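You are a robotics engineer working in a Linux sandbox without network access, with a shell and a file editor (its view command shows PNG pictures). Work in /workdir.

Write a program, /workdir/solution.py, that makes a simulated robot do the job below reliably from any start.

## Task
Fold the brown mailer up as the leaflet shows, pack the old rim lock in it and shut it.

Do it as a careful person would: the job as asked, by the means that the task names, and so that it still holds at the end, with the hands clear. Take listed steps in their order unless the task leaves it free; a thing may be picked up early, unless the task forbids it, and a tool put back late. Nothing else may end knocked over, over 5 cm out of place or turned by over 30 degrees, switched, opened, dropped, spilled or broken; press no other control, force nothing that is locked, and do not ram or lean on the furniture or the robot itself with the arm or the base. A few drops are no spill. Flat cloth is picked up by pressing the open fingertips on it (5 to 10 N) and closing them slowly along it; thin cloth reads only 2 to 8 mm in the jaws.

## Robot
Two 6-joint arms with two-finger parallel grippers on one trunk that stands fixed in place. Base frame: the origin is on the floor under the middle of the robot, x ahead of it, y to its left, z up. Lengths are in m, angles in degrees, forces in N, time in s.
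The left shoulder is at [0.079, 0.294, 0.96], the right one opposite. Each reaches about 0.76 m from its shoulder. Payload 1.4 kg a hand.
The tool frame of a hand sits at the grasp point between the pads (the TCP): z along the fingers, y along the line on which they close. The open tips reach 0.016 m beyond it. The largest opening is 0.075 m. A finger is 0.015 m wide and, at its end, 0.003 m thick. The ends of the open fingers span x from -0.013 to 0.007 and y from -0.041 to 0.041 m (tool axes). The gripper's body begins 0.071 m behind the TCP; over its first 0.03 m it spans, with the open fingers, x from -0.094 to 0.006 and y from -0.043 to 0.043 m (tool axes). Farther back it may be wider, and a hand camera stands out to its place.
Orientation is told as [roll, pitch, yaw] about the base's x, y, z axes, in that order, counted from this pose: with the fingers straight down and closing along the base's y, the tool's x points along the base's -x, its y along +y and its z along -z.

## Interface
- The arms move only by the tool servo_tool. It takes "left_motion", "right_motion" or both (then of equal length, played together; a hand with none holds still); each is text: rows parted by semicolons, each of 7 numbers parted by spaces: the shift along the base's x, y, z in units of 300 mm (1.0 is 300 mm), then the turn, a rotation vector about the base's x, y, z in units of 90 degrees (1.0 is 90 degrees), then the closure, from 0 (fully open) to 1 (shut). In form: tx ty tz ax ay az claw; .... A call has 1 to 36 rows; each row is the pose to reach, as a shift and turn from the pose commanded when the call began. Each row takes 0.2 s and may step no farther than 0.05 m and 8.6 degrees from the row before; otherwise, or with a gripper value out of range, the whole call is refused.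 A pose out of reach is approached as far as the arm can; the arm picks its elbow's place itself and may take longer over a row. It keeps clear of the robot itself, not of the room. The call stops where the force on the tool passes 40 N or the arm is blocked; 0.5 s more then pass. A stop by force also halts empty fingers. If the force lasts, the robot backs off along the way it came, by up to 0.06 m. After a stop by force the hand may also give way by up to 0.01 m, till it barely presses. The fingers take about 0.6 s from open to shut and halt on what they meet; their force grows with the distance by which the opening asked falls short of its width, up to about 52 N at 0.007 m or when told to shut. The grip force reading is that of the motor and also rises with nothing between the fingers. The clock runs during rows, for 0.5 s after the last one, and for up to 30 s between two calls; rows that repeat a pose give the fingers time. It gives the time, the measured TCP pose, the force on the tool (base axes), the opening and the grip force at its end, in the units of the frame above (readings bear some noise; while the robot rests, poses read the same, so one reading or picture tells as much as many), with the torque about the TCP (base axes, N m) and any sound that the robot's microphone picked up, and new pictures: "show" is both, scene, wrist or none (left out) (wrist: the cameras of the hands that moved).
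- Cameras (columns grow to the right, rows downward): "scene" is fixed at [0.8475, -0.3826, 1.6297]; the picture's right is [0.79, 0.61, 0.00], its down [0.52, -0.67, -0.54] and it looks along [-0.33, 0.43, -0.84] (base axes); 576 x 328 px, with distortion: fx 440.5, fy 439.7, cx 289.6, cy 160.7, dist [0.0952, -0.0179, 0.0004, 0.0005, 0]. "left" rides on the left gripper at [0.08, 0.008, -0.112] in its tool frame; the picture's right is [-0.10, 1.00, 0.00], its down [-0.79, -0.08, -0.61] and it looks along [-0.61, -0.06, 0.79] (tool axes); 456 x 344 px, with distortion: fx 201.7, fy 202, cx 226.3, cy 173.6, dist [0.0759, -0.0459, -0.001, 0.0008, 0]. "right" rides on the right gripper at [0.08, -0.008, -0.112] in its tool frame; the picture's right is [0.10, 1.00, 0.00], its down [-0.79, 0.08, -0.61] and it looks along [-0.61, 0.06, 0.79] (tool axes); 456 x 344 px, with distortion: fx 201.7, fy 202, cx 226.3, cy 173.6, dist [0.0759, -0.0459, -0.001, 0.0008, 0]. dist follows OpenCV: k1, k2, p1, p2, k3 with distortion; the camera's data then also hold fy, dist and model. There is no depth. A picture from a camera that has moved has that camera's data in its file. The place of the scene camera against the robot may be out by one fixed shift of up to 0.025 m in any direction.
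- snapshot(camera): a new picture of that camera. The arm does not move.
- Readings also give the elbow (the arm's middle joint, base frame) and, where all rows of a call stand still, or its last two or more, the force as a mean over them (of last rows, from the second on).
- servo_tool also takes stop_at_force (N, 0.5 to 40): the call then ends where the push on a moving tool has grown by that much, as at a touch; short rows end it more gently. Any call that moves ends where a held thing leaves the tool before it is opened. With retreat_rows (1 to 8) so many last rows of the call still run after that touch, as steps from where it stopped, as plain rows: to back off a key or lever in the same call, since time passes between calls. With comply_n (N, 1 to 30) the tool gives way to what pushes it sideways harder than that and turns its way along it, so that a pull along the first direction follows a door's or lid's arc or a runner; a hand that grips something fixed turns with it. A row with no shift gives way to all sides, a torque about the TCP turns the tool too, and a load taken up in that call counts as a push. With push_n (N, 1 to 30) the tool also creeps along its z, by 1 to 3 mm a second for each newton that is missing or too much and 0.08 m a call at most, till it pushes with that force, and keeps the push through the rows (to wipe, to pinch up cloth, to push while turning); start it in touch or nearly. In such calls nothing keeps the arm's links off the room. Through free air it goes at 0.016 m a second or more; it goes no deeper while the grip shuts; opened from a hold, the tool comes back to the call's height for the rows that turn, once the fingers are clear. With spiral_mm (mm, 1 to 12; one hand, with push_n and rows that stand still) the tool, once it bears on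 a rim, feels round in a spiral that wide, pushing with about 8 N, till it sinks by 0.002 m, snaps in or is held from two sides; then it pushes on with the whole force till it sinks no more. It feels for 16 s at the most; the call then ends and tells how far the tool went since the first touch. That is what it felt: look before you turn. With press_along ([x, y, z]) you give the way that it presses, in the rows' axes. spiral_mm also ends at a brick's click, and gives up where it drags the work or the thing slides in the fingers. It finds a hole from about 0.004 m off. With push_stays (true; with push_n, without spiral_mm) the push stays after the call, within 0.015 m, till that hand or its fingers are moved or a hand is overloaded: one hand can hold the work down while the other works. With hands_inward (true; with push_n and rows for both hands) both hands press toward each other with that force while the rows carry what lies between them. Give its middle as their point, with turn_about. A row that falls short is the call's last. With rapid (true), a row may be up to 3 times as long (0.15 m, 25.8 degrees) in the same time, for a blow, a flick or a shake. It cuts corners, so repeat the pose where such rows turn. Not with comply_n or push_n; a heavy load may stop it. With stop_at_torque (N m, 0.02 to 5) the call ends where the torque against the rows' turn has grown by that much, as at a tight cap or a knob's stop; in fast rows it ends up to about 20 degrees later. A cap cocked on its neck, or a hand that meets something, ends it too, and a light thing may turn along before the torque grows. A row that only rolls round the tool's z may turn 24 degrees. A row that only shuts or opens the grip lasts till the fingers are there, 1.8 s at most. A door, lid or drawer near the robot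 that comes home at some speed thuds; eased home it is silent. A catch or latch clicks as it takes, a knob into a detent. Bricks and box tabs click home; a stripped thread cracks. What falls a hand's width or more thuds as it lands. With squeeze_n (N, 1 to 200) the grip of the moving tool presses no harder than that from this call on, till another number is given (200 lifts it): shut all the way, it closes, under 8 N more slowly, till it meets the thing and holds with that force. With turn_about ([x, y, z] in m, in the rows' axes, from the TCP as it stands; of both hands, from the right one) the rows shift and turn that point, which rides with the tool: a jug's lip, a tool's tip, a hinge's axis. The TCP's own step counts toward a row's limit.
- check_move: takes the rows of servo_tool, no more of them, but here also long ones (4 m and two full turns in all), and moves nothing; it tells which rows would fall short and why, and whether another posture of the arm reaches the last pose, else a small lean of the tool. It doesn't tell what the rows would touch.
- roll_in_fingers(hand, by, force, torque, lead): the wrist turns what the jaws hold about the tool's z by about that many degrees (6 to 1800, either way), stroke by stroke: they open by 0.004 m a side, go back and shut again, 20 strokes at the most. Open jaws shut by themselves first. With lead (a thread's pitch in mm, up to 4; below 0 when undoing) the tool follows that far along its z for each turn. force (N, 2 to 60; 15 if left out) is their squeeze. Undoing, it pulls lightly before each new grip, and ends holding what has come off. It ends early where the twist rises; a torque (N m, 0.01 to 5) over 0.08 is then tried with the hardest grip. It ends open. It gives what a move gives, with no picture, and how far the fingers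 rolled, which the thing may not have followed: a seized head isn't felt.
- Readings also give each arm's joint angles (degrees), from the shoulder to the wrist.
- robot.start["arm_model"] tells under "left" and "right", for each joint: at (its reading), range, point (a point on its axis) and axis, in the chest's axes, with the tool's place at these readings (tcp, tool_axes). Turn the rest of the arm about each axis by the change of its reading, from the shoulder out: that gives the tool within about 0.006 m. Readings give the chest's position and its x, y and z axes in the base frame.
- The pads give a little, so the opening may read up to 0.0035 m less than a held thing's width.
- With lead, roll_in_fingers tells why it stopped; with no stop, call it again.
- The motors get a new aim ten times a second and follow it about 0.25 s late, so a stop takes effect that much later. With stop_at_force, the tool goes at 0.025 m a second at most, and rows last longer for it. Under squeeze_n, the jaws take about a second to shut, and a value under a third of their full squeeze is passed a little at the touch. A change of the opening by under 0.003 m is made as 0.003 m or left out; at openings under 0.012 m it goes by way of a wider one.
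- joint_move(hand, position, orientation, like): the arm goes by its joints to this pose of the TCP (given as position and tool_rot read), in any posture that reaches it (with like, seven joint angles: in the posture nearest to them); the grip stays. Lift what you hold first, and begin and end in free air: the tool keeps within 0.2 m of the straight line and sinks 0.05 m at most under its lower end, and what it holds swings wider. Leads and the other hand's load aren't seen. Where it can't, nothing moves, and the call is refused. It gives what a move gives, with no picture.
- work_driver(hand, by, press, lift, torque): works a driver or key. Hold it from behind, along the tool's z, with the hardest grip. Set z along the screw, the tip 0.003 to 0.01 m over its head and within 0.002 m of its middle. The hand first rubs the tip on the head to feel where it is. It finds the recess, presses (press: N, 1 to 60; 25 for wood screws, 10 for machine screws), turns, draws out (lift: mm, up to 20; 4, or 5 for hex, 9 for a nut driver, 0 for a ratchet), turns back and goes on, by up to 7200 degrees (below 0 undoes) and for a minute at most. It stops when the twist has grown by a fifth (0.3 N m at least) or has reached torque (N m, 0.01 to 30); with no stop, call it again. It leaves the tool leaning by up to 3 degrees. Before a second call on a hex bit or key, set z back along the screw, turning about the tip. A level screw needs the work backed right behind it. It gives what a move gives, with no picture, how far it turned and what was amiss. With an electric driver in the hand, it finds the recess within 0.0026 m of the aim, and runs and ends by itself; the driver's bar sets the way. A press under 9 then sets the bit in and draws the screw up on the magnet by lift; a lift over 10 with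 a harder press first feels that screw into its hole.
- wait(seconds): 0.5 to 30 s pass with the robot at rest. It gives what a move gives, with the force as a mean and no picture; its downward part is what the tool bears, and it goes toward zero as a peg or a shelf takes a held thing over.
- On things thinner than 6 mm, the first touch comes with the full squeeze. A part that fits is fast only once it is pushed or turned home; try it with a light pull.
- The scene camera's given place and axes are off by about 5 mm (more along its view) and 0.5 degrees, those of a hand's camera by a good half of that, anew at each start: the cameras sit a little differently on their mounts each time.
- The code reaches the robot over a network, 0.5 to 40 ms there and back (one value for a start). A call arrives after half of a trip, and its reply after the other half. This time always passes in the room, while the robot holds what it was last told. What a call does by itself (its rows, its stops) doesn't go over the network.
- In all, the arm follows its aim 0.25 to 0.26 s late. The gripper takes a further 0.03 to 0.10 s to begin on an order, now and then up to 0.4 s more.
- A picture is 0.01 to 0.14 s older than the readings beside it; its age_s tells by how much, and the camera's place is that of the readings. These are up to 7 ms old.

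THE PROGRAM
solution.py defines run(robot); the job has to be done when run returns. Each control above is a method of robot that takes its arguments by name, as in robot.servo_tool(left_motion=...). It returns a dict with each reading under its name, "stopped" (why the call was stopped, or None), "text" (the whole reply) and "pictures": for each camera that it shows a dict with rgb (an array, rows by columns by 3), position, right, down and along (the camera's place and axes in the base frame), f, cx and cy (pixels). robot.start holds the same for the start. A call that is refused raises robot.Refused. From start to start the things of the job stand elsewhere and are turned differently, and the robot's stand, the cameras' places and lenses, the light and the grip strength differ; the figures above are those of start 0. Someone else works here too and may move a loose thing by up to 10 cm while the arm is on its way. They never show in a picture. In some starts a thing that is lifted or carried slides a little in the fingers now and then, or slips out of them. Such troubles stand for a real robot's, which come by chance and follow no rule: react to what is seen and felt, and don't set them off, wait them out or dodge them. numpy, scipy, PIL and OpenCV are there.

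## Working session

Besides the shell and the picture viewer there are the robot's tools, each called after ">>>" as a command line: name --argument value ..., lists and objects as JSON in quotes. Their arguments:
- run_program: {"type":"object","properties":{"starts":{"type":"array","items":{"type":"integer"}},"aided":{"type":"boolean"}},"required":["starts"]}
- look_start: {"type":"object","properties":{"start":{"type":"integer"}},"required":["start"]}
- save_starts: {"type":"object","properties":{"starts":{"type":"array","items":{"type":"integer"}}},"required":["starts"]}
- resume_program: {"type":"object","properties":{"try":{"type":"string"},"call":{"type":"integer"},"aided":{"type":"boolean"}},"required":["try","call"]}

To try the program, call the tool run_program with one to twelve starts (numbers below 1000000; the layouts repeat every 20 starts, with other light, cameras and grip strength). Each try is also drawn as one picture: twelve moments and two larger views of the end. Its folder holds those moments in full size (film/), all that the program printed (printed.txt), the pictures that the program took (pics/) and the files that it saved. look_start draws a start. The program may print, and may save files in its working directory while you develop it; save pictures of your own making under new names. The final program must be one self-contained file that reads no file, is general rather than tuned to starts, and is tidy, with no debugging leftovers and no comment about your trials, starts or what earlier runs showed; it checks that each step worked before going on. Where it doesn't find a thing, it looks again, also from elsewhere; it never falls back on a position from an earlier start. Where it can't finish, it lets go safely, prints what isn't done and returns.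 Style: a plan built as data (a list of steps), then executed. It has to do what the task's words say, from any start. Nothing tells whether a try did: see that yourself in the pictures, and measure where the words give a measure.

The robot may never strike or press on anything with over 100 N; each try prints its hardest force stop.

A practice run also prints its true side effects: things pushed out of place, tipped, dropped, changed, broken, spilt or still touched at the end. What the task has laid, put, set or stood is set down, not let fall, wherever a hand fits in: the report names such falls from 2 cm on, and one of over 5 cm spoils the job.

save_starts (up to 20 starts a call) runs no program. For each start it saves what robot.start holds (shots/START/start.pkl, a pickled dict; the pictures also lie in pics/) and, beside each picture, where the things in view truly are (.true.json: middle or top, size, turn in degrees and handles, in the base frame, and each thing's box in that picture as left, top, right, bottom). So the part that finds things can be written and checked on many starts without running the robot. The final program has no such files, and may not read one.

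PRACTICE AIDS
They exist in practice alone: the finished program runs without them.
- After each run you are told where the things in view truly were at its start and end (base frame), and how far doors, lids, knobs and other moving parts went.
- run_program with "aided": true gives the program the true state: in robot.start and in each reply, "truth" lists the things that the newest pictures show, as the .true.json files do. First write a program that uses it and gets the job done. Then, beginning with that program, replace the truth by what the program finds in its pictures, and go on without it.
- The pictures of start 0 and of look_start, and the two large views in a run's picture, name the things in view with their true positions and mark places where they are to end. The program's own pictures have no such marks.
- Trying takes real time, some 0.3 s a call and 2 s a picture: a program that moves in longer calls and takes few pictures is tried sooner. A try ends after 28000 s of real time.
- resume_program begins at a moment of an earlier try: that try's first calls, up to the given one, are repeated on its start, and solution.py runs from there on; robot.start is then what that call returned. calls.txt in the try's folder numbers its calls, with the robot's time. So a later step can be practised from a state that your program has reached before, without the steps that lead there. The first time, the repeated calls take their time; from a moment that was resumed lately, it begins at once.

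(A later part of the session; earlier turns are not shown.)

View /workdir/runs/104_start309/film.png

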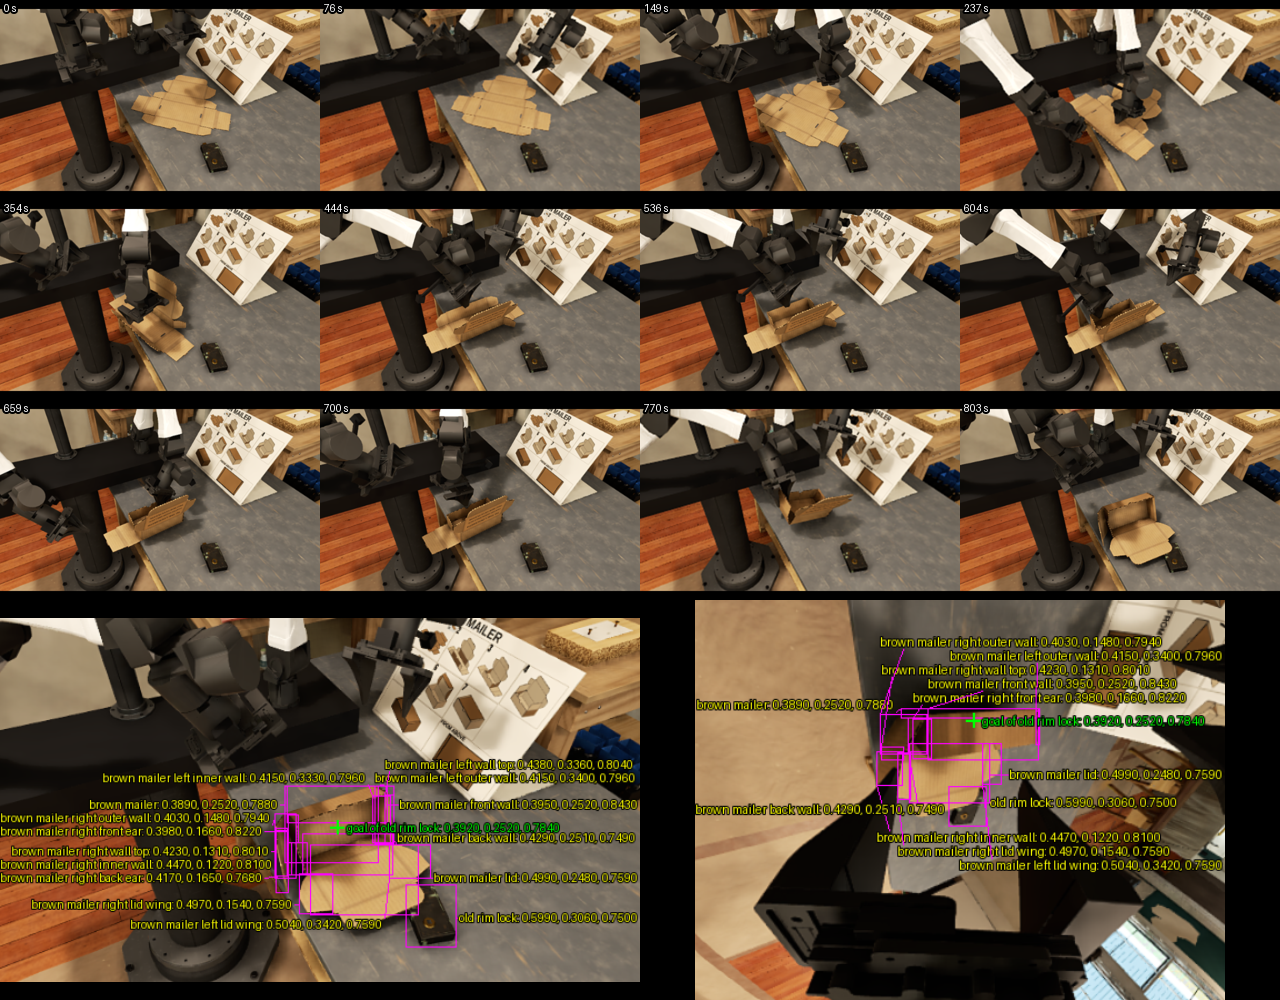

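View /workdir/runs/104_start316/film.png

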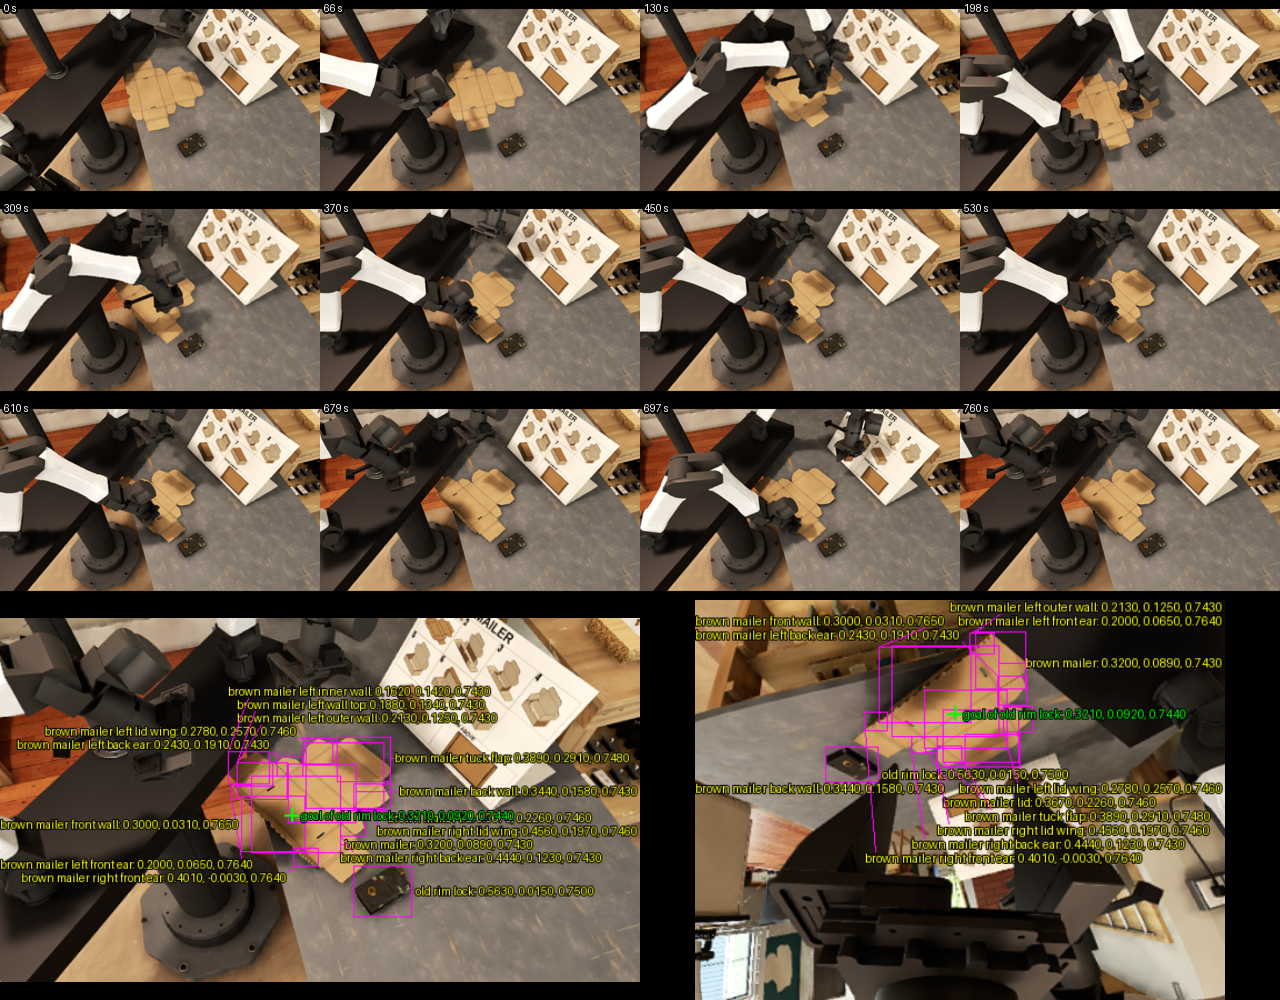

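```bash
cd /workdir && cat src/job.py
```

```text
# ---------------------------------------------------------------- the job

FRICTION, HALF_SHUT, SHUT = 0.4, 25, 72
POLE = Block((0, 0, 0), 0.07, 0.07, 1.0)
HOME = {arm: Way((270, 380 * side, 260), DOWN, gap=OPEN) for arm, side in SIDE.items()}
FINELY, CLOSE, NEARBY, ANYWHERE = 0.0025, (0.015, 0.015, 12), (0.12, 0.12, 85), ((0.5, 0.05, 0), (0.33, 0.55, 85))


def moved(before, now, degrees):
    return math.dist(before[:2], now[:2]) > 0.03 or abs(wrap(before[2] - now[2])) > degrees


class Step:
    """A line of the plan. Steps of one stage may come in any order; those of an earlier stage are not gone back to.

    One hand does one of the `work` options while the other does one of the `hold` options. `leaves` gives the
    angles at which creases should then rest. The step is done once the first of them is seen to reach `least`,
    or that less `slack` after the hand has twice felt the card give way."""

    def __init__(self, stage, name, play=None, shape=None, work=(), hold=(), least=0, leaves=None, slack=0):
        self.stage, self.name, self.play, self.shape, self.work, self.hold = stage, name, play, shape, work, hold
        self.least, self.leaves, self.slack = least, leaves or {}, slack

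    def is_done(self, job):
        least = self.least - self.slack * (job.played[self] > 1)
        return self.stage < job.stage or job.mailer[next(iter(self.leaves))] >= least and self not in job.doubted

    def rank(self, job, poses):
        return job.planner().rank(self.work, self.hold, poses)


class Survey(Step):
    """The step that finds everything."""

    def is_done(self, job):
        return job.surveyed


class Clear(Step):
    """The step that makes room to work."""

    def is_done(self, job):
        return not job.crowded


class Fetch(Step):
    """The step that drags the lock to where a hand can take it."""

    def is_done(self, job):
        return job.packed or job.lock_reach(job.lock.pose[None])[0] >= ENOUGH

    def rank(self, job, poses):
        return job.planner(lock=False).rank_drag(self.work, job.lock.pose, job.lock_goal(), poses, job.mailer.own_cloud())


class Pack(Step):
    """The step that takes the lock with one of the `hold` options and sets it down with one of the `work` options."""

    def is_done(self, job):
        return job.packed

    def rank(self, job, poses):
        return job.planner(lock=False).rank_transfer(self.hold, job.lock.pose, self.work, poses, job.mailer.own_cloud())


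class Kink(Step):
    """The step that folds the tuck flap, at a place where the lid can then be shut with one of the `hold` options."""

    def is_done(self, job):
        return job.mailer['lid'] >= SHUT or job.mailer['tuck'] >= self.least - 20 * (job.mailer['lid'] >= HALF_SHUT)

    def rank(self, job, poses):
        best = job.planner().rank(self.work, (), poses)
        best[:, :2] = np.minimum(best[:, :2], job.planner().rank(self.hold, (), poses)[:, :2])
        return best


class Shut(Step):
    """The step that brings the open lid forward."""

    def is_done(self, job):
        return job.mailer['lid'] >= HALF_SHUT


class Tuck(Step):
    """The step that shuts a lid that has sprung half open. As that is in the way of any towing, less room has to do."""

    def is_done(self, job):
        return not HALF_SHUT <= job.mailer['lid'] < SHUT

    def rank(self, job, poses):
        return super().rank(job, poses) + (0, 14, 0, 0, 0)


class Press(Step):
    """The step that makes sure by touch that the lid is down."""

    def is_done(self, job):
        return job.home


class Job:
    def __init__(self, robot):
        self.robot, self.arms = robot, Arms(robot)
        self.eyes = Eyes(self.arms)
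        self.mailer, self.lock, self.leaflet = Thing(blank()), Thing(LOCK, side=90, top=90), Thing(LEAFLET, face=63)
        self.surveyed, self.crowded, self.packed, self.home = False, None, False, False
        self.edge, self.frame, self.sprung, self.busy = np.array([1.0, 0, 0]), {}, {}, set()
        self.stage, self.doubted, self.played, self.dislike = 0, set(), collections.Counter(), collections.Counter()

    def planner(self, lock=True):
        blocks = [POLE, Block(self.leaflet.pose, *LEAFLET_SIZE), Block(self.lock.pose, *LOCK_SIZE)]
        return Planner(self.arms.errors, self.edge, blocks if lock and not self.packed else blocks[:2], self.dislike)

    # looking

    def survey(self):
        """Finds everything, then looks at the flat blank from several sides to learn how the arms are out of true."""
        views = self.eyes.views()
        self.find_mailer(views)
        self.map_table(views)
        earlier = {arm: [self.arms.aim[arm].joints(arm)] for arm in SIDE}
        for _ in range(4):
            for arm in SIDE:
                self.perch(arm, unlike=earlier[arm])
                earlier[arm].append(self.arms.aim[arm].joints(arm))
            views += self.look(rough=True)
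        for view in views:
            view.stand = view.corrected(self.eyes.errors[CAMERAS.index(view.camera)])
        self.map_table(views[3:])
        self.surveyed = True

    def find_mailer(self, views):
        """Tries the pose that each picture suggests, and keeps the one at which most of the outline shows."""
        def outline(pose):
            self.mailer.pose = pose
            return self.eyes.fit(views, self.mailer, self.doubt(30), rough=True)
        poses = [search(some, 'brown', self.mailer, (0.42, 0.1, 0), (0.26, 0.42, 175), 0.025)[0]
                 for some in [views, *zip(views)]]
        if outline(max(poses, key=outline)) < 130:
            raise Trouble('the mailer is not in sight')

    def map_table(self, views):
        self.edge = table_edge(views, self.mailer)
        along = np.degrees(np.arctan2(self.edge[1], self.edge[0])) - 90
        self.leaflet.pose = search(views, 'white', self.leaflet, (*self.mailer.pose[:2] + 0.35 * self.edge[:2], along),
                                   (0.35, 0.35, 45), 0.025, lambda poses: self.planner().inside(poses) > 300,
                                   self.mailer.shown())[0]
        self.spot_lock(views, *ANYWHERE)

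    def screens(self):
        """The faces that may hide the lock."""
        return self.leaflet.shown() + self.mailer.shown()[1:]

    def spot_lock(self, views, centre, spans):
        """Looks for the lock's dark iron, then for its sharp edges. In doubt it lies as it lay."""
        def on_table(poses):
            return (np.abs(self.planner().inside(poses) - 300) < 290) & (poses[:, 0] > 0.2)
        lock, before, screens = self.lock, self.lock.pose, self.screens()
        rough, score = search(views, 'iron', lock, centre, spans, 0.012, on_table, screens)
        lock.pose, sharpness = search(views, 'bright', lock, (*rough[:2], centre[2]), (0.045, 0.045, 85), FINELY,
                                      screens=screens)
        if math.dist(before[:2], rough[:2]) < 0.06:
            pose, usual = search(views, 'bright', lock, before, CLOSE, FINELY, screens=screens)
            lock.pose = pose if usual > sharpness - 0.05 else lock.pose
        if score > 0.18 and max(cover(views, 'iron', lock, screens), default=0) > 0.3:
            return True
        lock.pose = before
        return False

    def find_lock(self):
        """Looks for the lock where it was, then all over the table and from other places."""
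        for spot in (None, self.lock.pose[:2], self.mailer.pose[:2], (0.55, -0.15), (0.55, 0.15), (0.45, 0.4)):
            cameras = CAMERAS
            if spot is not None:
                cameras = 'scene', 'left' if spot[1] > 0 else 'right'
                self.perch(cameras[1], np.array([*spot, TABLE]))
            views = [self.eyes.view(camera) for camera in cameras]
            if self.spot_lock(views, self.lock.pose, NEARBY) or self.spot_lock(views, *ANYWHERE):
                return
        raise Trouble('the lock is not in sight')

    def doubt(self, shift=10):
        """How far each part of the mailer's state may be off. Creases that are set flat or square count as sure."""
        return np.r_[shift, shift, shift / 2.5, np.where(np.abs((self.mailer.state[3:] + 45) % 90 - 45) < 0.01, 0.001, 5)]

    def middle(self):
        return self.mailer.cloud().mean(0)

    def look(self, watch=(), rough=False, spans=(0.12, 0.12, 45)):
        """Brings the mailer's pose, and the angles of the creases to watch, up to date."""
        views, mailer = self.eyes.views(), self.mailer
        maps = [(view, view.evidence(self.edge, self.leaflet, self.middle())) for view in views]
        usual, tries = mailer.state.copy(), []
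        for pose in (mailer.pose, search(views, 'brown', mailer, mailer.pose, spans, 0.02)[0]):
            mailer.state = usual.copy()
            mailer.pose = pose
            self.eyes.fit(views, mailer, self.doubt(), rough=rough)
            for name in [*watch] * 2:
                scan(maps, mailer, [name], range(0, 30, 3) if name == 'base' else range(-60, 125, 6))
                if name == 'base' and mailer['back'] < 45:
                    scan(maps, mailer, ['base', 'back'], range(9, 30, 3))
            tries.append((agreement(maps, mailer) - 1500 * len(tries), mailer.state, [view.play for view in views]))
        _, mailer.state, plays = max(tries, key=lambda entry: entry[0])
        for view, play in zip(views, plays):
            view.play = play
        self.eyes.fit(views, mailer, self.doubt(), rough=rough)
        if np.median(cover(views, 'brown', mailer) or [1]) < 0.65:
            mailer.state = usual
            raise Trouble('the mailer is not where it was')
        self.eyes.learn()
        return views

    # moving

    def route(self, arm, end, laden=False):
        """Waypoints through free air to this one, round whatever is in the way, and the least room along them."""
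        other, card = self.arms.aim[OTHER[arm]], self.mailer.cloud()
        if laden:
            card = (card + lattice((-35, 35), (-35, 35), (0, 0), count=2)[::2, None]).reshape(-1, 3)
        planner = self.planner(lock=not laden)
        path, least = planner.route(arm, self.arms.aim[arm].joints(arm), end.joints(arm), (other.tcp, other.axes), card)
        return [end.holding(*forward(arm, q)[:2]) for q in path[2:-1:2]] + [end], least

    def travel(self, arm, end, laden=False, first=True):
        """Takes a hand to a waypoint. If the way is tight, the other hand goes home first, unless it holds on."""
        ways, least = self.route(arm, end, laden)
        if least < 5 and first and OTHER[arm] not in self.busy:
            with contextlib.suppress(Trouble):
                self.travel(OTHER[arm], HOME[OTHER[arm]], first=False)
            ways, least = self.route(arm, end, laden)
        if least < -8:
            raise Trouble(f'no free way for the {arm} hand')
        self.arms.go({arm: ways}, step=45, swing=8, laden=laden)
        self.arms.settle(arm)

    def perch(self, arm, target=None, avoid=(), unlike=()):
        """Takes a hand out of the way, to where its camera sees the mailer or another target."""
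        others, target = stack([self.arms.aim[OTHER[arm]], *avoid]), self.middle() if target is None else target
        scene = np.array(self.robot.start['pictures']['scene']['position'])
        q, score = self.planner().perches(arm, target, others, self.mailer.cloud(), scene)
        if len(unlike):
            score += np.linalg.norm((q[:, None] - unlike) * (1, 1, 1, 1, 1.5, 0.7), axis=-1).min(1) / 2
        else:
            score -= np.abs(q - self.arms.aim[arm].joints(arm)).max(1) / 6
        self.travel(arm, HOME[arm].holding(*forward(arm, q[score.argmax()])[:2]) if len(q) else HOME[arm])

    def make_way(self, arm, ways):
        """Sends the other hand elsewhere if this one would come near it."""
        other = self.arms.aim[OTHER[arm]]
        if not self.busy and arms_apart(*(stack(ways), (other.tcp, other.axes))[::SIDE[arm]]).min() < 55:
            self.perch(OTHER[arm], avoid=ways[::max(len(ways) // 5, 1)] + ways[-1:])

    def approach(self, arm, way):
        """Goes to a waypoint near the mailer, and takes the mailer's pose from there as this hand's frame."""
        before = self.mailer.pose
        self.travel(arm, way.on(before))
        self.look()
        self.frame[arm] = self.mailer.pose
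        if moved(before, self.mailer.pose, 12):
            raise Trouble('the mailer has moved')

    def do(self, paths, **options):
        """Runs through waypoints given in each hand's frame. Tells the miss at the last one that insists."""
        return self.arms.track({arm: [way.on(self.frame[arm]) for way in ([ways] if isinstance(ways, Way) else ways)]
                                for arm, ways in paths.items()}, **options)

    def take(self, arm, option, then=()):
        """Presses on the mailer or pinches a wall of it."""
        above, near, at, firm = option.ways
        self.make_way(arm, [way.on(self.mailer.pose) for way in option.ways] + list(then))
        self.approach(arm, above)
        lean = self.mailer['lid'] - AJAR
        self.do({arm: [swung(above, lean), swung(near, lean)] if 'lid' in option.keeps else near}, step=20)
        if near.gap > at.gap:
            self.do({arm: at.but(gap=near.gap)}, step=10)
            if not 0.8 < self.arms.grip(arm, 0, 40) < 7:
                raise Trouble('the fingers missed the card')
        self.do({arm: [at, firm]}, step=8)
        self.busy.add(arm)
        self.sprung = {name: self.mailer[name] for name in option.keeps}
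        self.mailer.bend(option.keeps)

    def release(self, options):
        """Lets go of what these options hold, and takes the hands away."""
        self.arms.go({arm: self.arms.where(arm) for arm in options})
        for arm, option in options.items():
            if option.ways[1].gap:
                self.arms.grip(arm, option.ways[1].gap)
        self.do({arm: option.ways[1::-1] for arm, option in options.items()})
        self.mailer.bend(self.sprung)
        self.sprung, self.busy = {}, set()
        for arm in options:
            self.perch(arm)

    def drag(self, ways, route, load=0.0):
        """Takes each hand's waypoint along a route of poses, pushing on against the table's friction."""
        paths = {}
        for arm, way in ways.items():
            path, drag = [way.on(pose) for pose in (self.frame[arm], *route)], FRICTION * (load - way.push[2])
            pushes = [way.push + drag * unit(b.at - a.at) for a, b in zip(path, path[1:])]
            paths[arm] = [each.but(push=push) for each, push in zip(path, pushes + pushes[-1:])]
            self.frame[arm] = route[-1]
        self.arms.go(paths, step=15 if drag else 25, lead=0.07)
        for arm in paths if drag else ():
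            self.arms.track({arm: [paths[arm][-1].but(insist=3)]}, within=4, lead=0.08)

    def carry(self, options, route, end):
        """Slides the mailer along a route; empty and held by a wall, it is lifted a little."""
        ways = {arm: option.ways[-1] for arm, option in options.items()}
< truncated lines 314-384 >
...f not reached.any() and self.crowded is None and not self.packed:
            self.crowded = True
            raise Trouble('the lock may be in the way')
        if not (ranks[:, 1] > -5).any():
            raise Trouble('no place to work within reach')
        for before, later in zip(steps, steps[1:7]):
            going = reached if later.stage > before.stage else going
            within = going.copy()
            if going.any():
                within[going] = later.rank(self, poses[some[going]])[:, 1] > ENOUGH + 5
            score, reached = score + 12 * within, reached & within
        index, goal = some[score.argmax()], poses[some[score.argmax()]]
        if ranks[score.argmax(), 1] < ENOUGH + 6:
            near = goal + lattice(*[(-500 * size, 500 * size) for size in STEPS], count=5)
            goal = near[np.argmax(2 * step.rank(self, near)[:, 0] - 3 * planner.toll(near, step.shape))]
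        return first_leg(index, goal)

    # the steps

    def stroke(self, arm, ways, hold):
        """Runs through the waypoints. A hand that pins the mailer leans against their push."""
        firm, share = hold.ways[-1], np.array([0.6, 0.6, 0]) * ('front' not in hold.keeps)
        return self.do({arm: ways, OTHER[arm]: [firm.but(push=firm.push - share * way.push) for way in ways]}, step=15)

    def fold(self, step, arm, work, hold):
        self.take(OTHER[arm], hold)
        self.approach(arm, work.ways[0])
        self.do({arm: work.ways[1]}, step=20)
        deeper = 6 * (step in self.doubted)
        miss = self.stroke(arm, [way.by(*deeper * unit(way.push)) if way.stay else way for way in work.ways[2:]], hold)
        if miss > 22 + deeper:
            raise Trouble('the card did not give way')
        self.played[step] += 1
        self.doubted.discard(step)
        self.finish(step, arm, hold)
        astray = max(abs(self.mailer[name] - angle) for name, angle in step.leaves.items())
        if self.played[step] == 1 and any(way.stay for way in work.ways) and (miss > 7 or astray > 20):
            self.doubted.add(step)

    def finish(self, step, arm, hold=None, watch=True):
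        """Takes the hands away, and sees how the creases have come to rest."""
        self.mailer.bend({name: angle for name, angle in step.leaves.items() if name not in self.sprung})
        self.perch(arm)
        if hold:
            self.release({OTHER[arm]: hold})
        self.mailer.bend(step.leaves)
        self.look(step.leaves if watch else ())

    def roll(self, step, arm, work, hold):
        """Tips the mailer to get under a side flap, rolls the wall over, and presses it home."""
        other, firm, side = OTHER[arm], hold.ways[-1], np.sign(work.ways[0].at[0])
        self.take(other, hold)
        self.approach(arm, work.ways[0])
        ways = second_roll(work.ways, side) if self.played[step] else work.ways
        self.played[step] += 1
        self.do({other: tipped(firm, side)})
        self.do({arm: ways[1:3]}, step=20)
        self.do({other: [tipped(firm, side, 2), firm]}, step=8)
        self.stroke(arm, ways[3:-1], hold)
        clicks, astride = self.arms.clicks, work.ways[-1].by(0, 0, 4)
        self.do({arm: astride})
        for squeeze in (6, 9, 12):
            if self.arms.grip(arm, 0) < 5.5:
                raise Trouble('the side wall is not between the fingers')
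            wall, low = self.arms.where(arm).at[:2], astride.by(0, 0, -18).but(push=(0, 0, -3 - 1.2 * squeeze))
            self.do({arm: astride.but(push=0.8 * low.push)}, dwell=3, squeeze_n=squeeze)
            self.do({arm: low}, step=3, dwell=3)
            self.do({arm: [low.slack().but(gap=14), astride.but(gap=18, insist=2)]}, dwell=2, squeeze_n=200)
            if self.arms.clicks > clicks:
                break
        top = astride.on(self.frame[arm]).but(at=(*wall - 3 * unit(wall - 1000 * self.frame[arm][:2]), 51))
        self.arms.track({arm: [top.but(gap=25, insist=2).by(0, 0, 18)]}, dwell=3)
        if self.arms.clicks > clicks:
            self.arms.go({arm: top.by(0, 0, 15)}, dwell=3)
            self.arms.go({arm: [top, top.but(push=(0, 0, -10))]}, step=5, dwell=3)
            self.arms.go({arm: top})
        self.arms.go({arm: top.by(0, 0, 40)})
        self.finish(step, arm, hold, watch=self.arms.clicks == clicks)

    def lift_lock(self, arm, grasp, then):
        self.reach_lock(arm, grasp.ways, then)
        self.do({arm: grasp.ways}, step=20)
        if abs(self.arms.grip(arm, 0) - 1000 * LOCK_SIZE[1]) > 6:
            raise Trouble('the fingers missed the lock')
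        self.do({arm: loaded(grasp.ways[0])}, step=20, laden=True)

    def lower_lock(self, arm, put, pose):
        self.frame[arm] = pose
        self.do({arm: loaded(put.ways[0]).but(insist=3)}, laden=True)
        self.do({arm: [*map(loaded, put.ways[1:]), put.ways[-1].but(gap=0)]}, step=10, laden=True)
        if self.arms.where(arm).at[2] > 22 or self.arms.width(arm) < 45:
            raise Trouble('the lock did not come down where it should')
        self.arms.grip(arm, put.ways[-1].gap)
        self.do({arm: put.ways[0]}, step=20)
        self.lock.pose = pose

    def set_aside(self):
        """Puts the lock down far from where it lies and from the mailer."""
        self.find_lock()
        poses = self.lock.pose + lattice((-240, 240), (-240, 240), (-60000, 60000), count=13)
        poses = poses[bare(self.eyes.views(), poses)]
        arm, grasp, pose = self.planner(lock=False).aside(LOCK_GRASPS, self.lock.pose, poses, self.mailer.cloud())
        if arm:
            self.lift_lock(arm, grasp, [way.on(pose) for way in grasp.ways])
            self.travel(arm, loaded(grasp.ways[0]).on(pose), laden=True)
            self.lower_lock(arm, grasp, pose)
            self.find_lock()
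            self.perch(arm)
        self.crowded = False

    def pack(self, step, arm, put, grasp):
        """Lifts the lock by its sides and sets it down on the floor of the tray."""
        self.lift_lock(arm, grasp, [way.on(self.mailer.pose) for way in put.ways])
        self.travel(arm, loaded(put.ways[0]).on(self.mailer.pose), laden=True)
        self.look()
        self.lower_lock(arm, put, self.mailer.pose)
        self.check_lock()
        self.perch(arm)
        views = self.look()
        if self.packed:
            self.lock.pose = search(views, 'bright', self.lock, self.mailer.pose, (0.035, 0.008, 8), FINELY,
                                    screens=self.screens())[0]
            if abs(self.lock_place()[0]) > 9:
                self.shift_lock(arm, put, -self.lock_place()[0])

    def shift_lock(self, arm, put, shift):
        """Moves the lock along the tray, out from under where a wing comes down."""
        here, there = ([way.by(sign * shift / 2, 0, 0) for way in put.ways] for sign in (-1, 1))
        self.approach(arm, here[0])
        self.do({arm: here}, step=15)
        if abs(self.arms.grip(arm, 0) - 1000 * LOCK_SIZE[1]) > 6:
            raise Trouble('the fingers missed the lock')
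        self.do({arm: [loaded(way).by(0, 0, 10) for way in (here[-1], there[-1])]}, step=8)
        self.do({arm: there[-1].but(gap=0)}, step=8)
        self.arms.grip(arm, there[-1].gap)
        self.do({arm: there[0]}, step=20)
        self.perch(arm)
        self.look()

    def lock_place(self):
        """Where the lock lies along and across the tray."""
        return (spin(2, -self.mailer.pose[2]) @ (self.lock.state[:3] - self.mailer.state[:3]))[:2]

    def in_tray(self):
        return (np.abs(self.lock_place()) < (45, 30)).all()

    def check_lock(self):
        """Sees whether the lock lies in the tray where it was set down, or else where it is."""
        views = self.eyes.views()
        if not self.in_tray() or max(cover(views, 'iron', self.lock, self.screens()), default=0) < 0.4:
            self.find_lock()
        self.packed = self.in_tray()

    def reach_lock(self, arm, ways, then=()):
        """Goes to the first waypoint over the lock, and takes the lock's pose from there as this hand's frame."""
        before = self.lock.pose
        self.make_way(arm, [way.on(before) for way in ways] + list(then))
        self.travel(arm, lifted(ways[0], 30).on(before))
        views = self.eyes.views()
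        if not self.spot_lock(views, before, NEARBY) or moved(before, self.lock.pose, 25):
            raise Trouble('the lock has moved')
        own = [views[CAMERAS.index(arm)]]
        self.frame[arm] = self.lock.pose = search(own, 'bright', self.lock, self.lock.pose, CLOSE, FINELY)[0]

    def fetch(self, step, arm, work, _):
        """Drags the lock a little nearer with a fingertip."""
        leg = LEG * unit(self.lock_goal() - self.lock.pose)
        self.reach_lock(arm, work.ways)
        self.do({arm: work.ways}, step=10, lead=0.07)
        self.drag({arm: work.ways[-1]}, [self.lock.pose + leg], LOCK_WEIGHT)
        self.lock.pose = self.lock.pose + leg
        self.release({arm: work})

    def kink(self, step, arm, work, _):
        """Folds the tuck flap, taking it where it stands if an earlier try has left it bent."""
        lid, tuck = (self.mailer['lid'], self.mailer['tuck']) if self.mailer['lid'] + self.mailer['tuck'] > 15 else (0, 0)
        start = [way.about(on_lid(0, 0, 0, 0), (min(tuck, 70 - lid), 0, 0)).about(HINGE, (lid, 0, 0))
                 for way in work.ways[:2]]
        self.make_way(arm, [way.on(self.mailer.pose) for way in start + work.ways])
        self.approach(arm, start[0])
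        self.do({arm: start[1]}, step=15)
        if not 0.8 < self.arms.grip(arm, 0) < 7:
            raise Trouble('the fingers missed the tuck flap')
        self.do({arm: work.ways[3:-2]}, step=10)
        self.arms.grip(arm, work.ways[-2].gap)
        self.do({arm: work.ways[-1]}, step=15)
        self.finish(step, arm)

    def shut(self, step, arm, work, hold):
        """Leads the lid home, and checks on the way that it follows."""
        if hold:
            self.take(OTHER[arm], hold)
        self.make_way(arm, [way.on(self.mailer.pose) for way in work.ways])
        self.approach(arm, work.ways[0])
        for way in work.ways[1:-5]:
            if self.do({arm: way}, step=12) > 10:
                raise Trouble('the lid did not follow')
        for way in work.ways[-5:]:
            self.do({arm: way}, step=12, dwell=2)
        self.finish(step, arm, hold)

    def press(self, step, arm, work, _):
        """Presses on the lid, and feels whether it lies level with the walls."""
        self.take(arm, work)
        self.home = self.arms.where(arm).at[2] < work.ways[-1].at[2] + 8
        self.release({arm: work})

    # the plan

    def pending(self, plan):
        return [step for step in plan if not step.is_done(self)]

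    def work_off(self, plan):
        """Does the first step that is not done, again and again, till none is left or one keeps failing."""
        tries = collections.Counter()
        while steps := self.pending(plan):
            tries[steps[0], len(steps)] += 1
            if tries[steps[0], len(steps)] > (9 if isinstance(steps[0], Fetch) else 5):
                return
            try:
                self.attempt(plan, steps, tries[steps[0], len(steps)] > 1)
            except Trouble as trouble:
                print(f'{steps[0].name}: {trouble}')
                self.let_go()

    def attempt(self, plan, steps, again):
        """Does one step, after a new look if it is a second try or the lock's turn."""
        if not steps[0].work:
            return steps[0].play(self)
        if again:
            self.look([name for step in steps if step.stage == steps[0].stage for name in step.leaves], spans=(0.2, 0.2, 80))
        if not steps[0].leaves:
            self.check_lock()
        if steps := self.pending(plan):
            self.stage = max(self.stage, steps[0].stage)
            step, arm, work, hold = self.station(steps)
            self.dislike[work] += 4 * bool(step.leaves)
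            step.play(self, step, arm, work, hold)


SLIDES, TOWS, HIGH_TOWS = slides(), tows(15, FRONT - 5), tows(31, FRONT)
NUDGES = [pin(Way((0, 0, 20), hand(toward + camera, lean, toward)), 10, lean / 20) for toward in range(0, 360, 30)
          for camera, lean in ((180, 20), (90, 20), (270, 20), (180, 40), (90, 40), (270, 40), (90, 55), (270, 55))]
SWAYS = list(itertools.product((15, 5, 25, 35, 45), FLIPS))
LOCK_GRASPS = [lock_grasp(flip, sway) for sway, flip in SWAYS]

PLAN = [
    Survey(0, 'find the mailer, the lock and the leaflet', Job.survey),
    Clear(0, 'set the lock aside if it is in the way', Job.set_aside),
    Step(1, 'break the back crease', Job.fold, WHOLE,
         work=break_back_crease((40, -40)), hold=press((30, -30), 64, 8, 270, (20, 0, 40)),
         least=7, leaves={'back': 15, 'base': 0}),
    Step(2, 'raise the front wall', Job.fold, WHOLE,
         work=raise_front_wall((40, -40)), hold=press((30, -30), 16, 18, 270, (20, 0, 40)),
         least=45, slack=15, leaves={'front': 64, 'base': 8}),
    Step(3, 'raise the back wall', Job.fold, WHOLE,
         work=back_wall((30, -30)), hold=press((30, -30, 65, -65), -18, 14, 90, (35, 44)),
         least=65, leaves={'back': 89, 'base': 0, 'lid': -21, 'left back ear': -42, 'right back ear': -42}),
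    *(Step(4, f'fold the {half} {end} ear in', Job.fold, WALLED,
           work=ear(side), hold=front_grips(side),
           least=60, leaves={f'{half} {end} ear': 90})
      for end, ear in (('back', back_ear), ('front', front_ear)) for half, side in HALVES.items()),
    *(Step(5, f'roll the {half} side wall over', Job.roll, WALLED,
           work=side_wall(side), hold=tipping_grips(side),
           least=72, leaves=dict.fromkeys((f'{half} outer', f'{half} top', f'{half} inner', 'front', 'back'), 90))
      for half, side in HALVES.items()),
    Fetch(6, 'bring the lock within reach', Job.fetch, TRAY, work=NUDGES),
    Pack(7, 'pack the lock', Job.pack, TRAY,
         work=[lock_grasp(flip, sway, (0, 3, 3), 64) for sway, flip in SWAYS], hold=LOCK_GRASPS),
    *(Step(8, f'fold the {half} wing in', Job.fold, TRAY,
           work=wing(side), hold=lid_pinch((-25 * side, -45 * side)),
           least=72, leaves={f'{half} wing': 91, 'lid': -9})
      for half, side in HALVES.items()),
    Kink(9, 'fold the tuck flap', Job.kink, TRAY,
         work=kink_tuck(), hold=shut_lid(),
         least=54, leaves={'tuck': 65, 'lid': AJAR}),
    Shut(10, 'shut the lid', Job.shut, TRAY,
         work=shut_lid(), leaves={'lid': 91, 'tuck': 88}),
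    Tuck(11, 'tuck the flap in if it has stayed out', Job.shut, TRAY,
         work=shut_lid(44, 124, (0, 42, -42)), hold=steadying(), leaves={'lid': 91, 'tuck': 88}),
    Press(12, 'press the lid home', Job.press, TRAY,
          work=fingertip(0, -28, 51), leaves={'lid': 91}),
]


def run(robot):
    job = Job(robot)
    job.work_off(PLAN)
    undone = [step.name for step in job.pending(PLAN)]
    print('Not done: ' + ', '.join(undone) if undone else 'The lock is packed and the mailer is shut.')
```

```bash
cd /workdir && sed -n 308,388p src/job.py; cat o.sh; cat tr.sh; ls runs/104_start316 | head; wc runs/104_start316/calls.txt
```

```text
            self.arms.track({arm: [paths[arm][-1].but(insist=3)]}, within=4, lead=0.08)

    def carry(self, options, route, end):
        """Slides the mailer along a route; empty and held by a wall, it is lifted a little."""
        ways = {arm: option.ways[-1] for arm, option in options.items()}
        for arm, option in options.items():
            self.take(arm, option, [ways[arm].on(pose) for pose in route] + [option.ways[0].on(route[-1])])
        self.drag({arm: way.by(0, 0, 0 if way.push.any() or self.packed else 4) for arm, way in ways.items()},
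                  route, LOCK_WEIGHT * self.packed)
        self.mailer.pose = end
        self.release(options)
        self.look(['base'] if 8 < self.mailer['back'] < 45 else [])

    def let_go(self):
        """Sets down what is carried, opens the hands and draws them clear."""
        self.mailer.bend(self.sprung)
        self.sprung, self.busy = {}, set()
        for arm in SIDE:
            self.arms.relax(arm)
        with contextlib.suppress(Trouble):
            self.arms.go({arm: self.arms.aim[arm] for arm in SIDE})
        for arm in SIDE:
            self.arms.relax(arm)
            way, width = self.arms.aim[arm], self.arms.width(arm)
            with contextlib.suppress(Trouble):
                if width - way.gap > 40:
                    way = way.but(at=(*way.at[:2], 6))
                    self.arms.go({arm: way}, step=10, stop_at_force=12)
            with contextlib.suppress(Trouble):
                if way.at[2] < 200:
                    self.arms.go({arm: self.arms.where(arm)})
                    self.arms.grip(arm, min(width + 25 * (width > 0.8), OPEN))
                    back = self.arms.aim[arm].by(*way.axes[:, 2] * -30)
                    self.arms.go({arm: [back, back.by(0, 0, 60)]}, step=15)
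        for arm in SIDE:
            with contextlib.suppress(Trouble):
                self.perch(arm, unlike=[self.arms.aim[arm].joints(arm)][self.surveyed:])

    # choosing where to work

    def lock_reach(self, poses):
        return np.max([self.planner(lock=False).margins(arm, LOCK_GRASPS, poses) for arm in SIDE], (0, 1))

    def lock_goal(self):
        """The nearest place where a hand can take the lock, if possible by a way that is clear of the mailer."""
        pose, (c, s) = self.lock.pose, cs(np.arange(0, 360, 15))
        shifts = np.concatenate([far * np.column_stack([c, s, 0 * c]) for far in np.arange(0.04, 0.3, 0.03)])
        spots = np.insert(np.linspace(pose, pose + shifts, 5)[1:, :, :2], 2, TABLE, -1)
        clear = np.clip(1000 * cKDTree(self.mailer.cloud()).query(spots)[0].min(0) - 75, -5, 0)
        score = np.minimum(self.lock_reach(pose + shifts), 35) + np.minimum(self.planner().inside(spots).min(0) - 70, 0)
        return pose + shifts[np.argmax(score + clear - 100 * np.linalg.norm(shifts, axis=1))]

    def station(self, steps):
        """Slides the mailer till a step of the first stage is within reach. Gives it, its arm and its options."""
        first = [step for step in steps if step.stage == steps[0].stage]
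        for carries in range(10):
            ranks = [(step.rank(self, self.mailer.pose[None])[0], step) for step in first]
            rank, step = max(ranks, key=lambda pair: pair[0][0])
            if rank[1] >= min(ENOUGH, 14 - 2 * carries):
                side, i, j = rank[2:].astype(int)
                return step, list(SIDE)[side], step.work[i], step.hold[j] if step.hold else None
            self.carry(*self.trip(steps))
        raise Trouble('no place to work within reach')

    def trip(self, steps):
        """The first leg of a trip to where the first of the steps, and many of the next, are within reach."""
        if not self.packed:
            self.spot_lock(self.eyes.views(), self.lock.pose, NEARBY)
        planner, step, flat = self.planner(), steps[0], steps[0].stage <= 2
        grasps = SLIDES if flat else HIGH_TOWS if self.packed else TOWS
        poses, cost, first_leg = planner.trips(self.mailer.pose, step.shape, grasps, 90 if flat else 180)
        some = np.flatnonzero(np.isfinite(cost))
        ranks = step.rank(self, poses[some])
        score = 2 * ranks[:, 0] - cost[some] - 3 * planner.toll(poses[some], step.shape)
        going = reached = ranks[:, 1] > ENOUGH
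        if not reached.any() and self.crowded is None and not self.packed:
            self.crowded = True
            raise Trouble('the lock may be in the way')
        if not (ranks[:, 1] > -5).any():
            raise Trouble('no place to work within reach')
        for before, later in zip(steps, steps[1:7]):
# short log of a run: o.sh NNN
for d in runs/$1*; do echo "== $d"; grep -v "^MARK\|^   lock .* True\|^ \[\[\|^survey\|^   look\|lock at" $d/out.txt | cut -c1-${2:-150} | sed 's/the commanded pose is now the measured one//; s/^ > //; s/^ carried/c/; s/ opt / /; s/^ *//; s/heard: //; s/fold the //; s/ in:/:/; s/roll the //; s/raise the //; s/ side wall over/ wall/; s/break the back //' | tr '\n' ';' | sed 's/;/; /g'; echo; done
# tr.sh run from to [grep]
awk -v a=$2 -v b=$3 '/^  [0-9]+ t/ && $1>=a && $1<=b' runs/$1*/trace.txt | grep -e "${4:-.}" | sed 's/ t[0-9]* box/ /; s/^  //' | awk '{b=$2 $3 $4; if(b==p){$2="";$3="";$4=""}; p=b; print}' | tr -s ' ' | cut -c1-150
calls.txt
film
film.png
pics
printed.txt
solution.py
  493  1972 10884 runs/104_start316/calls.txt
```

```bash
cd /workdir && cat src/dbg.py; sed -n 195,300p runs/104_start316/calls.txt | cut -c1-160
```

```text
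import pickle, os, time, traceback
TN={'front':'front wall','back':'back wall','lid':'lid','tuck':'tuck flap'}
for sd in SIDE: TN.update({sd+' '+a:sd+' '+b for a,b in (('front ear','front ear'),('back ear','back ear'),('outer','outer wall'),('top','wall top'),('inner','inner wall'),('wing','lid wing'))})
AB={k:({'base':'tilt'}.get(k,k[:2]) if ' ' not in k else ''.join(w[0] for w in k.split())) for k in list(TN)+['base']}
class Spy:
    def __init__(s,robot,n=0): s.r=robot; s.n=n; s.start=robot.start; s.Refused=robot.Refused; s.T={}; s.t=0; s.note(robot.start)
    def note(s,r):
        s.now={t['name'].replace('brown mailer ',''):t for t in r.get('truth',[])}; s.T.update(s.now); s.t=r.get('time',s.t)
    def __getattr__(s,name):
        def f(**k):
            s.n+=1; r=getattr(s.r,name)(**k); s.note(r); return r
        return f
def fv(x): return '('+' '.join('%.0f'%y for y in np.round(x)+0)+')'
def out(*a,f='out.txt'): print(*a,file=open(f,'a'))
def patch(J):
    R=J.robot; A=J.arms; J.log=[]
    def tp():
        m=R.T.get('brown mailer'); return np.array([*m['centre'][:2],m['yaw']]) if m else J.mailer.pose
    def ta():
        a={k:R.now[n]['now'] for k,n in TN.items() if n in R.now and 'now' in R.now[n]}
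        if 'brown mailer' in R.now: a['base']=R.now['brown mailer'].get('tilt',0)
        return a
    def both_out(*a): out(*a); out(*a,f='trace.txt')
    J.out=both_out; prev={}
    send=A.send
    def send2(o,l,k):
        try: return send(o,l,k)
        finally:
            p=tp(); M=spin(2,-p[2]); c=np.array([*p[:2]*1000,0]); a=ta(); ch={k:v for k,v in a.items() if abs(v-prev.get(k,0))>=2}; prev.update(ch)
            s='  %d t%.0f box%s'%(R.n,R.t,fv(p*[1000,1000,1]))
            for h in o:
                w=A.where(h); s+=' |%s%s e%s w%.0f'%(h[0],fv(M@(w.at-c)),fv(M@(w.at-A.aim[h].at)),A.width(h))
            lk=R.now.get('old rim lock')
            if lk and math.dist(lk['centre'],prev.get('lk',(0,0,0)))>.004: prev['lk']=lk['centre']; both_out('    %d lock at'%R.n,fv(np.array(lk['centre'])*1000),lk['yaw'])
            s+=' '+' '.join('%s=%.0f'%(AB[k],v) for k,v in ch.items()); out(s,f='trace.txt')
            for line in A.last['text'].split('\n'):
                if 'heard' in line or 'stopped' in line: both_out('    %d'%R.n,line[:90])
                elif 'out of reach' in line: both_out('    %d'%R.n,line.replace('hand out of reach, approached as far as the arm can','')[:90],*[fv(A.last[h+'_joint angles']) for h in SIDE])
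    A.send=send2
    go=A.go
    def go2(paths,**k):
        paths={h:[w] if isinstance(w,Way) else list(w) for h,w in paths.items()}
        if not FINE or k.get('step',30)>20: return go(paths,**k)
        for i in range(max(map(len,paths.values()))): go({h:w[min(i,len(w)-1)] for h,w in paths.items()},**k)
    A.go=go2
    def wrap_(name,after):
        fn=getattr(J,name)
        def g(*a,**k):
            r=fn(*a,**k); after(r,*a,**k); return r
        setattr(J,name,g)
    view=J.eyes.view; seen=[]
    def view2(c):
        v=view(c); v.call=R.n; seen.append(v); return v
    J.eyes.view=view2
    def shot(views,tag):
        ims=[]
        for v in views:
            im=np.clip((v.picture['rgb']/255.)**.8*255,0,255).astype(np.uint8); im[v.hidden>0]=im[v.hidden>0]*[.8,.8,.8]+[0,0,30]
            for t,c in zip((J.mailer,J.lock,J.leaflet),((0,255,0),(0,255,255),(255,0,255))):
                for f in t.shown():
                    p=v.project(f)
                    if np.isfinite(p).all(): cv2.polylines(im,[(16*p.clip(-9999,9999)).astype(np.int32)],True,c,1,cv2.LINE_AA,4)
            ims.append(cv2.copyMakeBorder(im,0,344-im.shape[0],0,0,0))
        os.makedirs('looks',exist_ok=True); cv2.imwrite('looks/%04d%s.jpg'%(R.n,tag),np.hstack(ims)[...,::-1])
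    look=J.look
    def look2(*a,**k):
        rec=dict(before=J.mailer.state.copy(),errors=J.eyes.errors.copy(),sureness=J.eyes.sureness.copy(),a=[list(x) for x in a],k=k,last={k:v for k,v in A.last.items() if k not in('pictures','text')},edge=J.edge,leaflet=J.leaflet.state.copy(),lock=J.lock.state.copy()); del seen[:]
        try: return look(*a,**k)
        finally:
            p=tp(); e=J.mailer.pose-p; an=ta(); rec.update(after=J.mailer.state.copy(),calls=[(v.camera,v.call) for v in seen],true=p,angles=an); J.log.append(rec); shot(seen,'')
            bad=' '.join('%s %.0f/%.0f'%(AB[k],J.mailer[k],v) for k,v in an.items() if abs(J.mailer[k]-v)>8)
            err=np.r_[(spin(2,-p[2])@e)[:2]*1000,wrap(e[2])]; line='   look %d err%s cov%.2f %s'%(R.n,fv(err),np.median(cover(seen,'brown',J.mailer) or [1]),bad)
            (both_out if bad or abs(err).max()>4.5 else lambda x:out(x,f='trace.txt'))(line)
    J.look=look2
    def lock_err(r,views,*a):
        t=R.T.get('old rim lock'); shot(views[-3:],'L')
        both_out('   lock %d %s cov%.2f'%(R.n,r,max(cover(views,'iron',J.lock,J.leaflet.shown()+J.mailer.shown()[1:]),default=0)),fv(np.r_[(J.lock.pose[:2]-t['centre'][:2])*1000,(J.lock.pose[2]-t['yaw']+90)%180-90]) if t else '')
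    wrap_('spot_lock',lock_err); wrap_('stroke',lambda r,*a:out('   stroke miss %.0f'%r,f='trace.txt'))
    wrap_('carry',lambda r,o,route,end:both_out(' carried %s %d to%s miss%s'%('+'.join(h+fv(x.ways[-1].at) for h,x in o.items()),len(route),fv(end*[1000,1000,1]),fv(np.r_[(tp()-end)[:2]*1000,wrap(tp()[2]-end[2])]))))
    wrap_('station',lambda r,steps:both_out(' > %s: %s m%.0f opt %d/%s'%(r[0].name,r[1],r[0].rank(J,J.mailer.pose[None])[0,1],r[0].work.index(r[2]),r[3] and r[0].hold.index(r[3]))))
    wrap_('survey',lambda r:both_out('survey t%.0f'%R.t,J.edge.round(3),J.leaflet.pose.round(2),'\n',J.eyes.errors.round(1).tolist()))
    def seat():
        m,l=R.T['brown mailer'],R.T['old rim lock']; return fv((spin(2,-m['yaw'])@(np.array(l['centre'])-m['centre']))*1000)+'%.0f'%wrap(l['yaw']-m['yaw'])
    wrap_('shift_lock',lambda r,arm,put,shift:both_out('  shifted by %.0f'%shift)); J.seat=seat
    att=J.attempt
    def att2(plan,steps,again):
        pickle.dump(dict(n=R.n,arms={k:getattr(A,k) for k in('errors','heading','command','clicks','adrift')},aim={h:a.__dict__ for h,a in A.aim.items()},eyes={k:getattr(J.eyes,k) for k in('errors','sureness','mounts')},things=[t.state for t in(J.mailer,J.lock,J.leaflet)],edge=J.edge,packed=J.packed,crowded=J.crowded,stage=J.stage,doubted=[PLAN.index(k) for k in J.doubted],played={PLAN.index(k):v for k,v in J.played.items()},dislike={(i,j):J.dislike[o] for i,p in enumerate(PLAN) for j,o in enumerate(p.work) if J.dislike[o]},start=R.start,T=R.T),open('m%d.pkl'%R.n,'wb'))
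        both_out('MARK %d t%.0f stage %d'%(R.n,R.t,steps[0].stage)); J.packed and steps[0].stage in(8,10) and both_out('  seat',seat()); pickle.dump(J.log,open('log.pkl','wb'))
        J.count=getattr(J,'count',0)+1
        if R.t>LIMIT or steps[0].stage>UPTO or J.count>COUNT: raise KeyboardInterrupt
        try: att(plan,steps,again)
        except Trouble as e: both_out('TROUBLE %d'%R.n,e); raise
    J.attempt=att2
def run(robot):
    spy=Spy(robot); d=None
    for f in STATES:
        x=pickle.load(open(f,'rb'))
        if np.allclose(x['start']['chest position'],robot.start['chest position'],atol=1) and len(STATES)==1: d=x
    if d: spy.start=dict(robot.start,pictures=d['start']['pictures']); spy.n=d['n']; spy.T={**d['T'],**spy.T}
    J=Job(spy); t0=time.time()
    if d:
        J.arms.__dict__.update(d['arms']); J.arms.aim={h:Way(**a) for h,a in d['aim'].items()}; J.eyes.__dict__.update(d['eyes']); J.edge=d['edge']; J.packed=d['packed']; J.crowded=d.get('crowded'); J.surveyed=True
        J.stage=d.get('stage',int(os.environ.get('X',STAGE))); J.doubted={PLAN[k] for k in d.get('doubted',[])}; J.played.update({PLAN[k]:v for k,v in d.get('played',{}).items()}); J.dislike.update({PLAN[i].work[j]:v for (i,j),v in d.get('dislike',{}).items()})
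        for t,st in zip((J.mailer,J.lock,J.leaflet),d['things']): t.state=st
    patch(J)
    try:
        J.work_off(PLAN)
    except Trouble as e: J.out('TROUBLE',e)
    except KeyboardInterrupt: pass
    except Exception: J.out('\n'.join(traceback.format_exc().split('\n')[-8:]))
    pickle.dump(J.log,open('log.pkl','wb'))
    J.out('END t%.0f real%.0f'%(spy.t,time.time()-t0),[s.name for s in PLAN if not s.is_done(J)][:2],' '.join('%s%.0f'%(AB[k],spy.T[n]['now']) for k,n in TN.items() if n in spy.T and 'now' in spy.T[n] and abs(spy.T[n]['now']-90)>6))
195 300.5 s servo_tool
196 301.2 s servo_tool
197 302.0 s servo_tool
198 302.8 s servo_tool
199 303.9 s servo_tool
200 305.3 s servo_tool
201 308.9 s servo_tool
202 311.9 s servo_tool
203 312.0 s snapshot
204 312.0 s snapshot
205 312.1 s snapshot
206 317.7 s servo_tool
207 317.8 s snapshot
208 317.8 s snapshot
209 317.9 s snapshot
210 321.0 s servo_tool
211 323.0 s servo_tool
212 328.3 s servo_tool
213 328.4 s snapshot
214 328.4 s snapshot
215 328.5 s snapshot
216 331.7 s servo_tool
217 333.6 s servo_tool
218 334.4 s servo_tool
219 335.1 s servo_tool
220 335.9 s servo_tool
221 336.8 s servo_tool
222 337.8 s servo_tool
223 338.5 s servo_tool
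224 339.3 s servo_tool
225 340.0 s servo_tool
226 340.8 s servo_tool
227 341.8 s servo_tool
228 342.8 s servo_tool
229 343.6 s servo_tool
230 344.3 s servo_tool
231 345.3 s servo_tool
232 346.0 s servo_tool
233 346.8 s servo_tool
234 347.5 s servo_tool
235 348.3 s servo_tool
236 352.1 s servo_tool
237 354.8 s servo_tool
238 357.8 s servo_tool
239 359.4 s servo_tool
240 360.7 s servo_tool
241 363.7 s servo_tool
242 363.7 s snapshot
243 363.8 s snapshot
244 363.8 s snapshot
245 369.6 s servo_tool
246 369.7 s snapshot
247 369.7 s snapshot
248 369.8 s snapshot
249 372.9 s servo_tool
250 374.7 s servo_tool
251 377.6 s servo_tool
252 377.7 s snapshot
253 377.7 s snapshot
254 377.8 s snapshot
255 381.2 s servo_tool
256 389.0 s servo_tool
257 394.6 s servo_tool
258 395.4 s servo_tool
259 396.1 s servo_tool
260 396.9 s servo_tool
261 397.8 s servo_tool
262 398.6 s servo_tool
263 399.3 s servo_tool
264 400.1 s servo_tool
265 401.0 s servo_tool
266 401.8 s servo_tool
267 402.5 s servo_tool
268 403.5 s servo_tool
269 404.2 s servo_tool
270 405.0 s servo_tool
271 405.8 s servo_tool
272 406.5 s servo_tool
273 407.3 s servo_tool
274 408.0 s servo_tool
275 409.0 s servo_tool
276 409.9 s servo_tool
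277 410.7 s servo_tool
278 411.4 s servo_tool
279 412.2 s servo_tool
280 412.9 s servo_tool
281 413.7 s servo_tool
282 414.5 s servo_tool
283 422.3 s servo_tool
284 427.8 s servo_tool
285 432.2 s servo_tool
286 435.2 s servo_tool
287 436.6 s servo_tool
288 437.9 s servo_tool
289 440.9 s servo_tool
290 440.9 s snapshot
291 441.0 s snapshot
292 441.1 s snapshot
293 443.8 s snapshot
294 443.9 s snapshot
295 444.0 s snapshot
296 450.1 s servo_tool
297 450.1 s snapshot
298 450.1 s snapshot
299 450.2 s snapshot
300 453.1 s servo_tool
```

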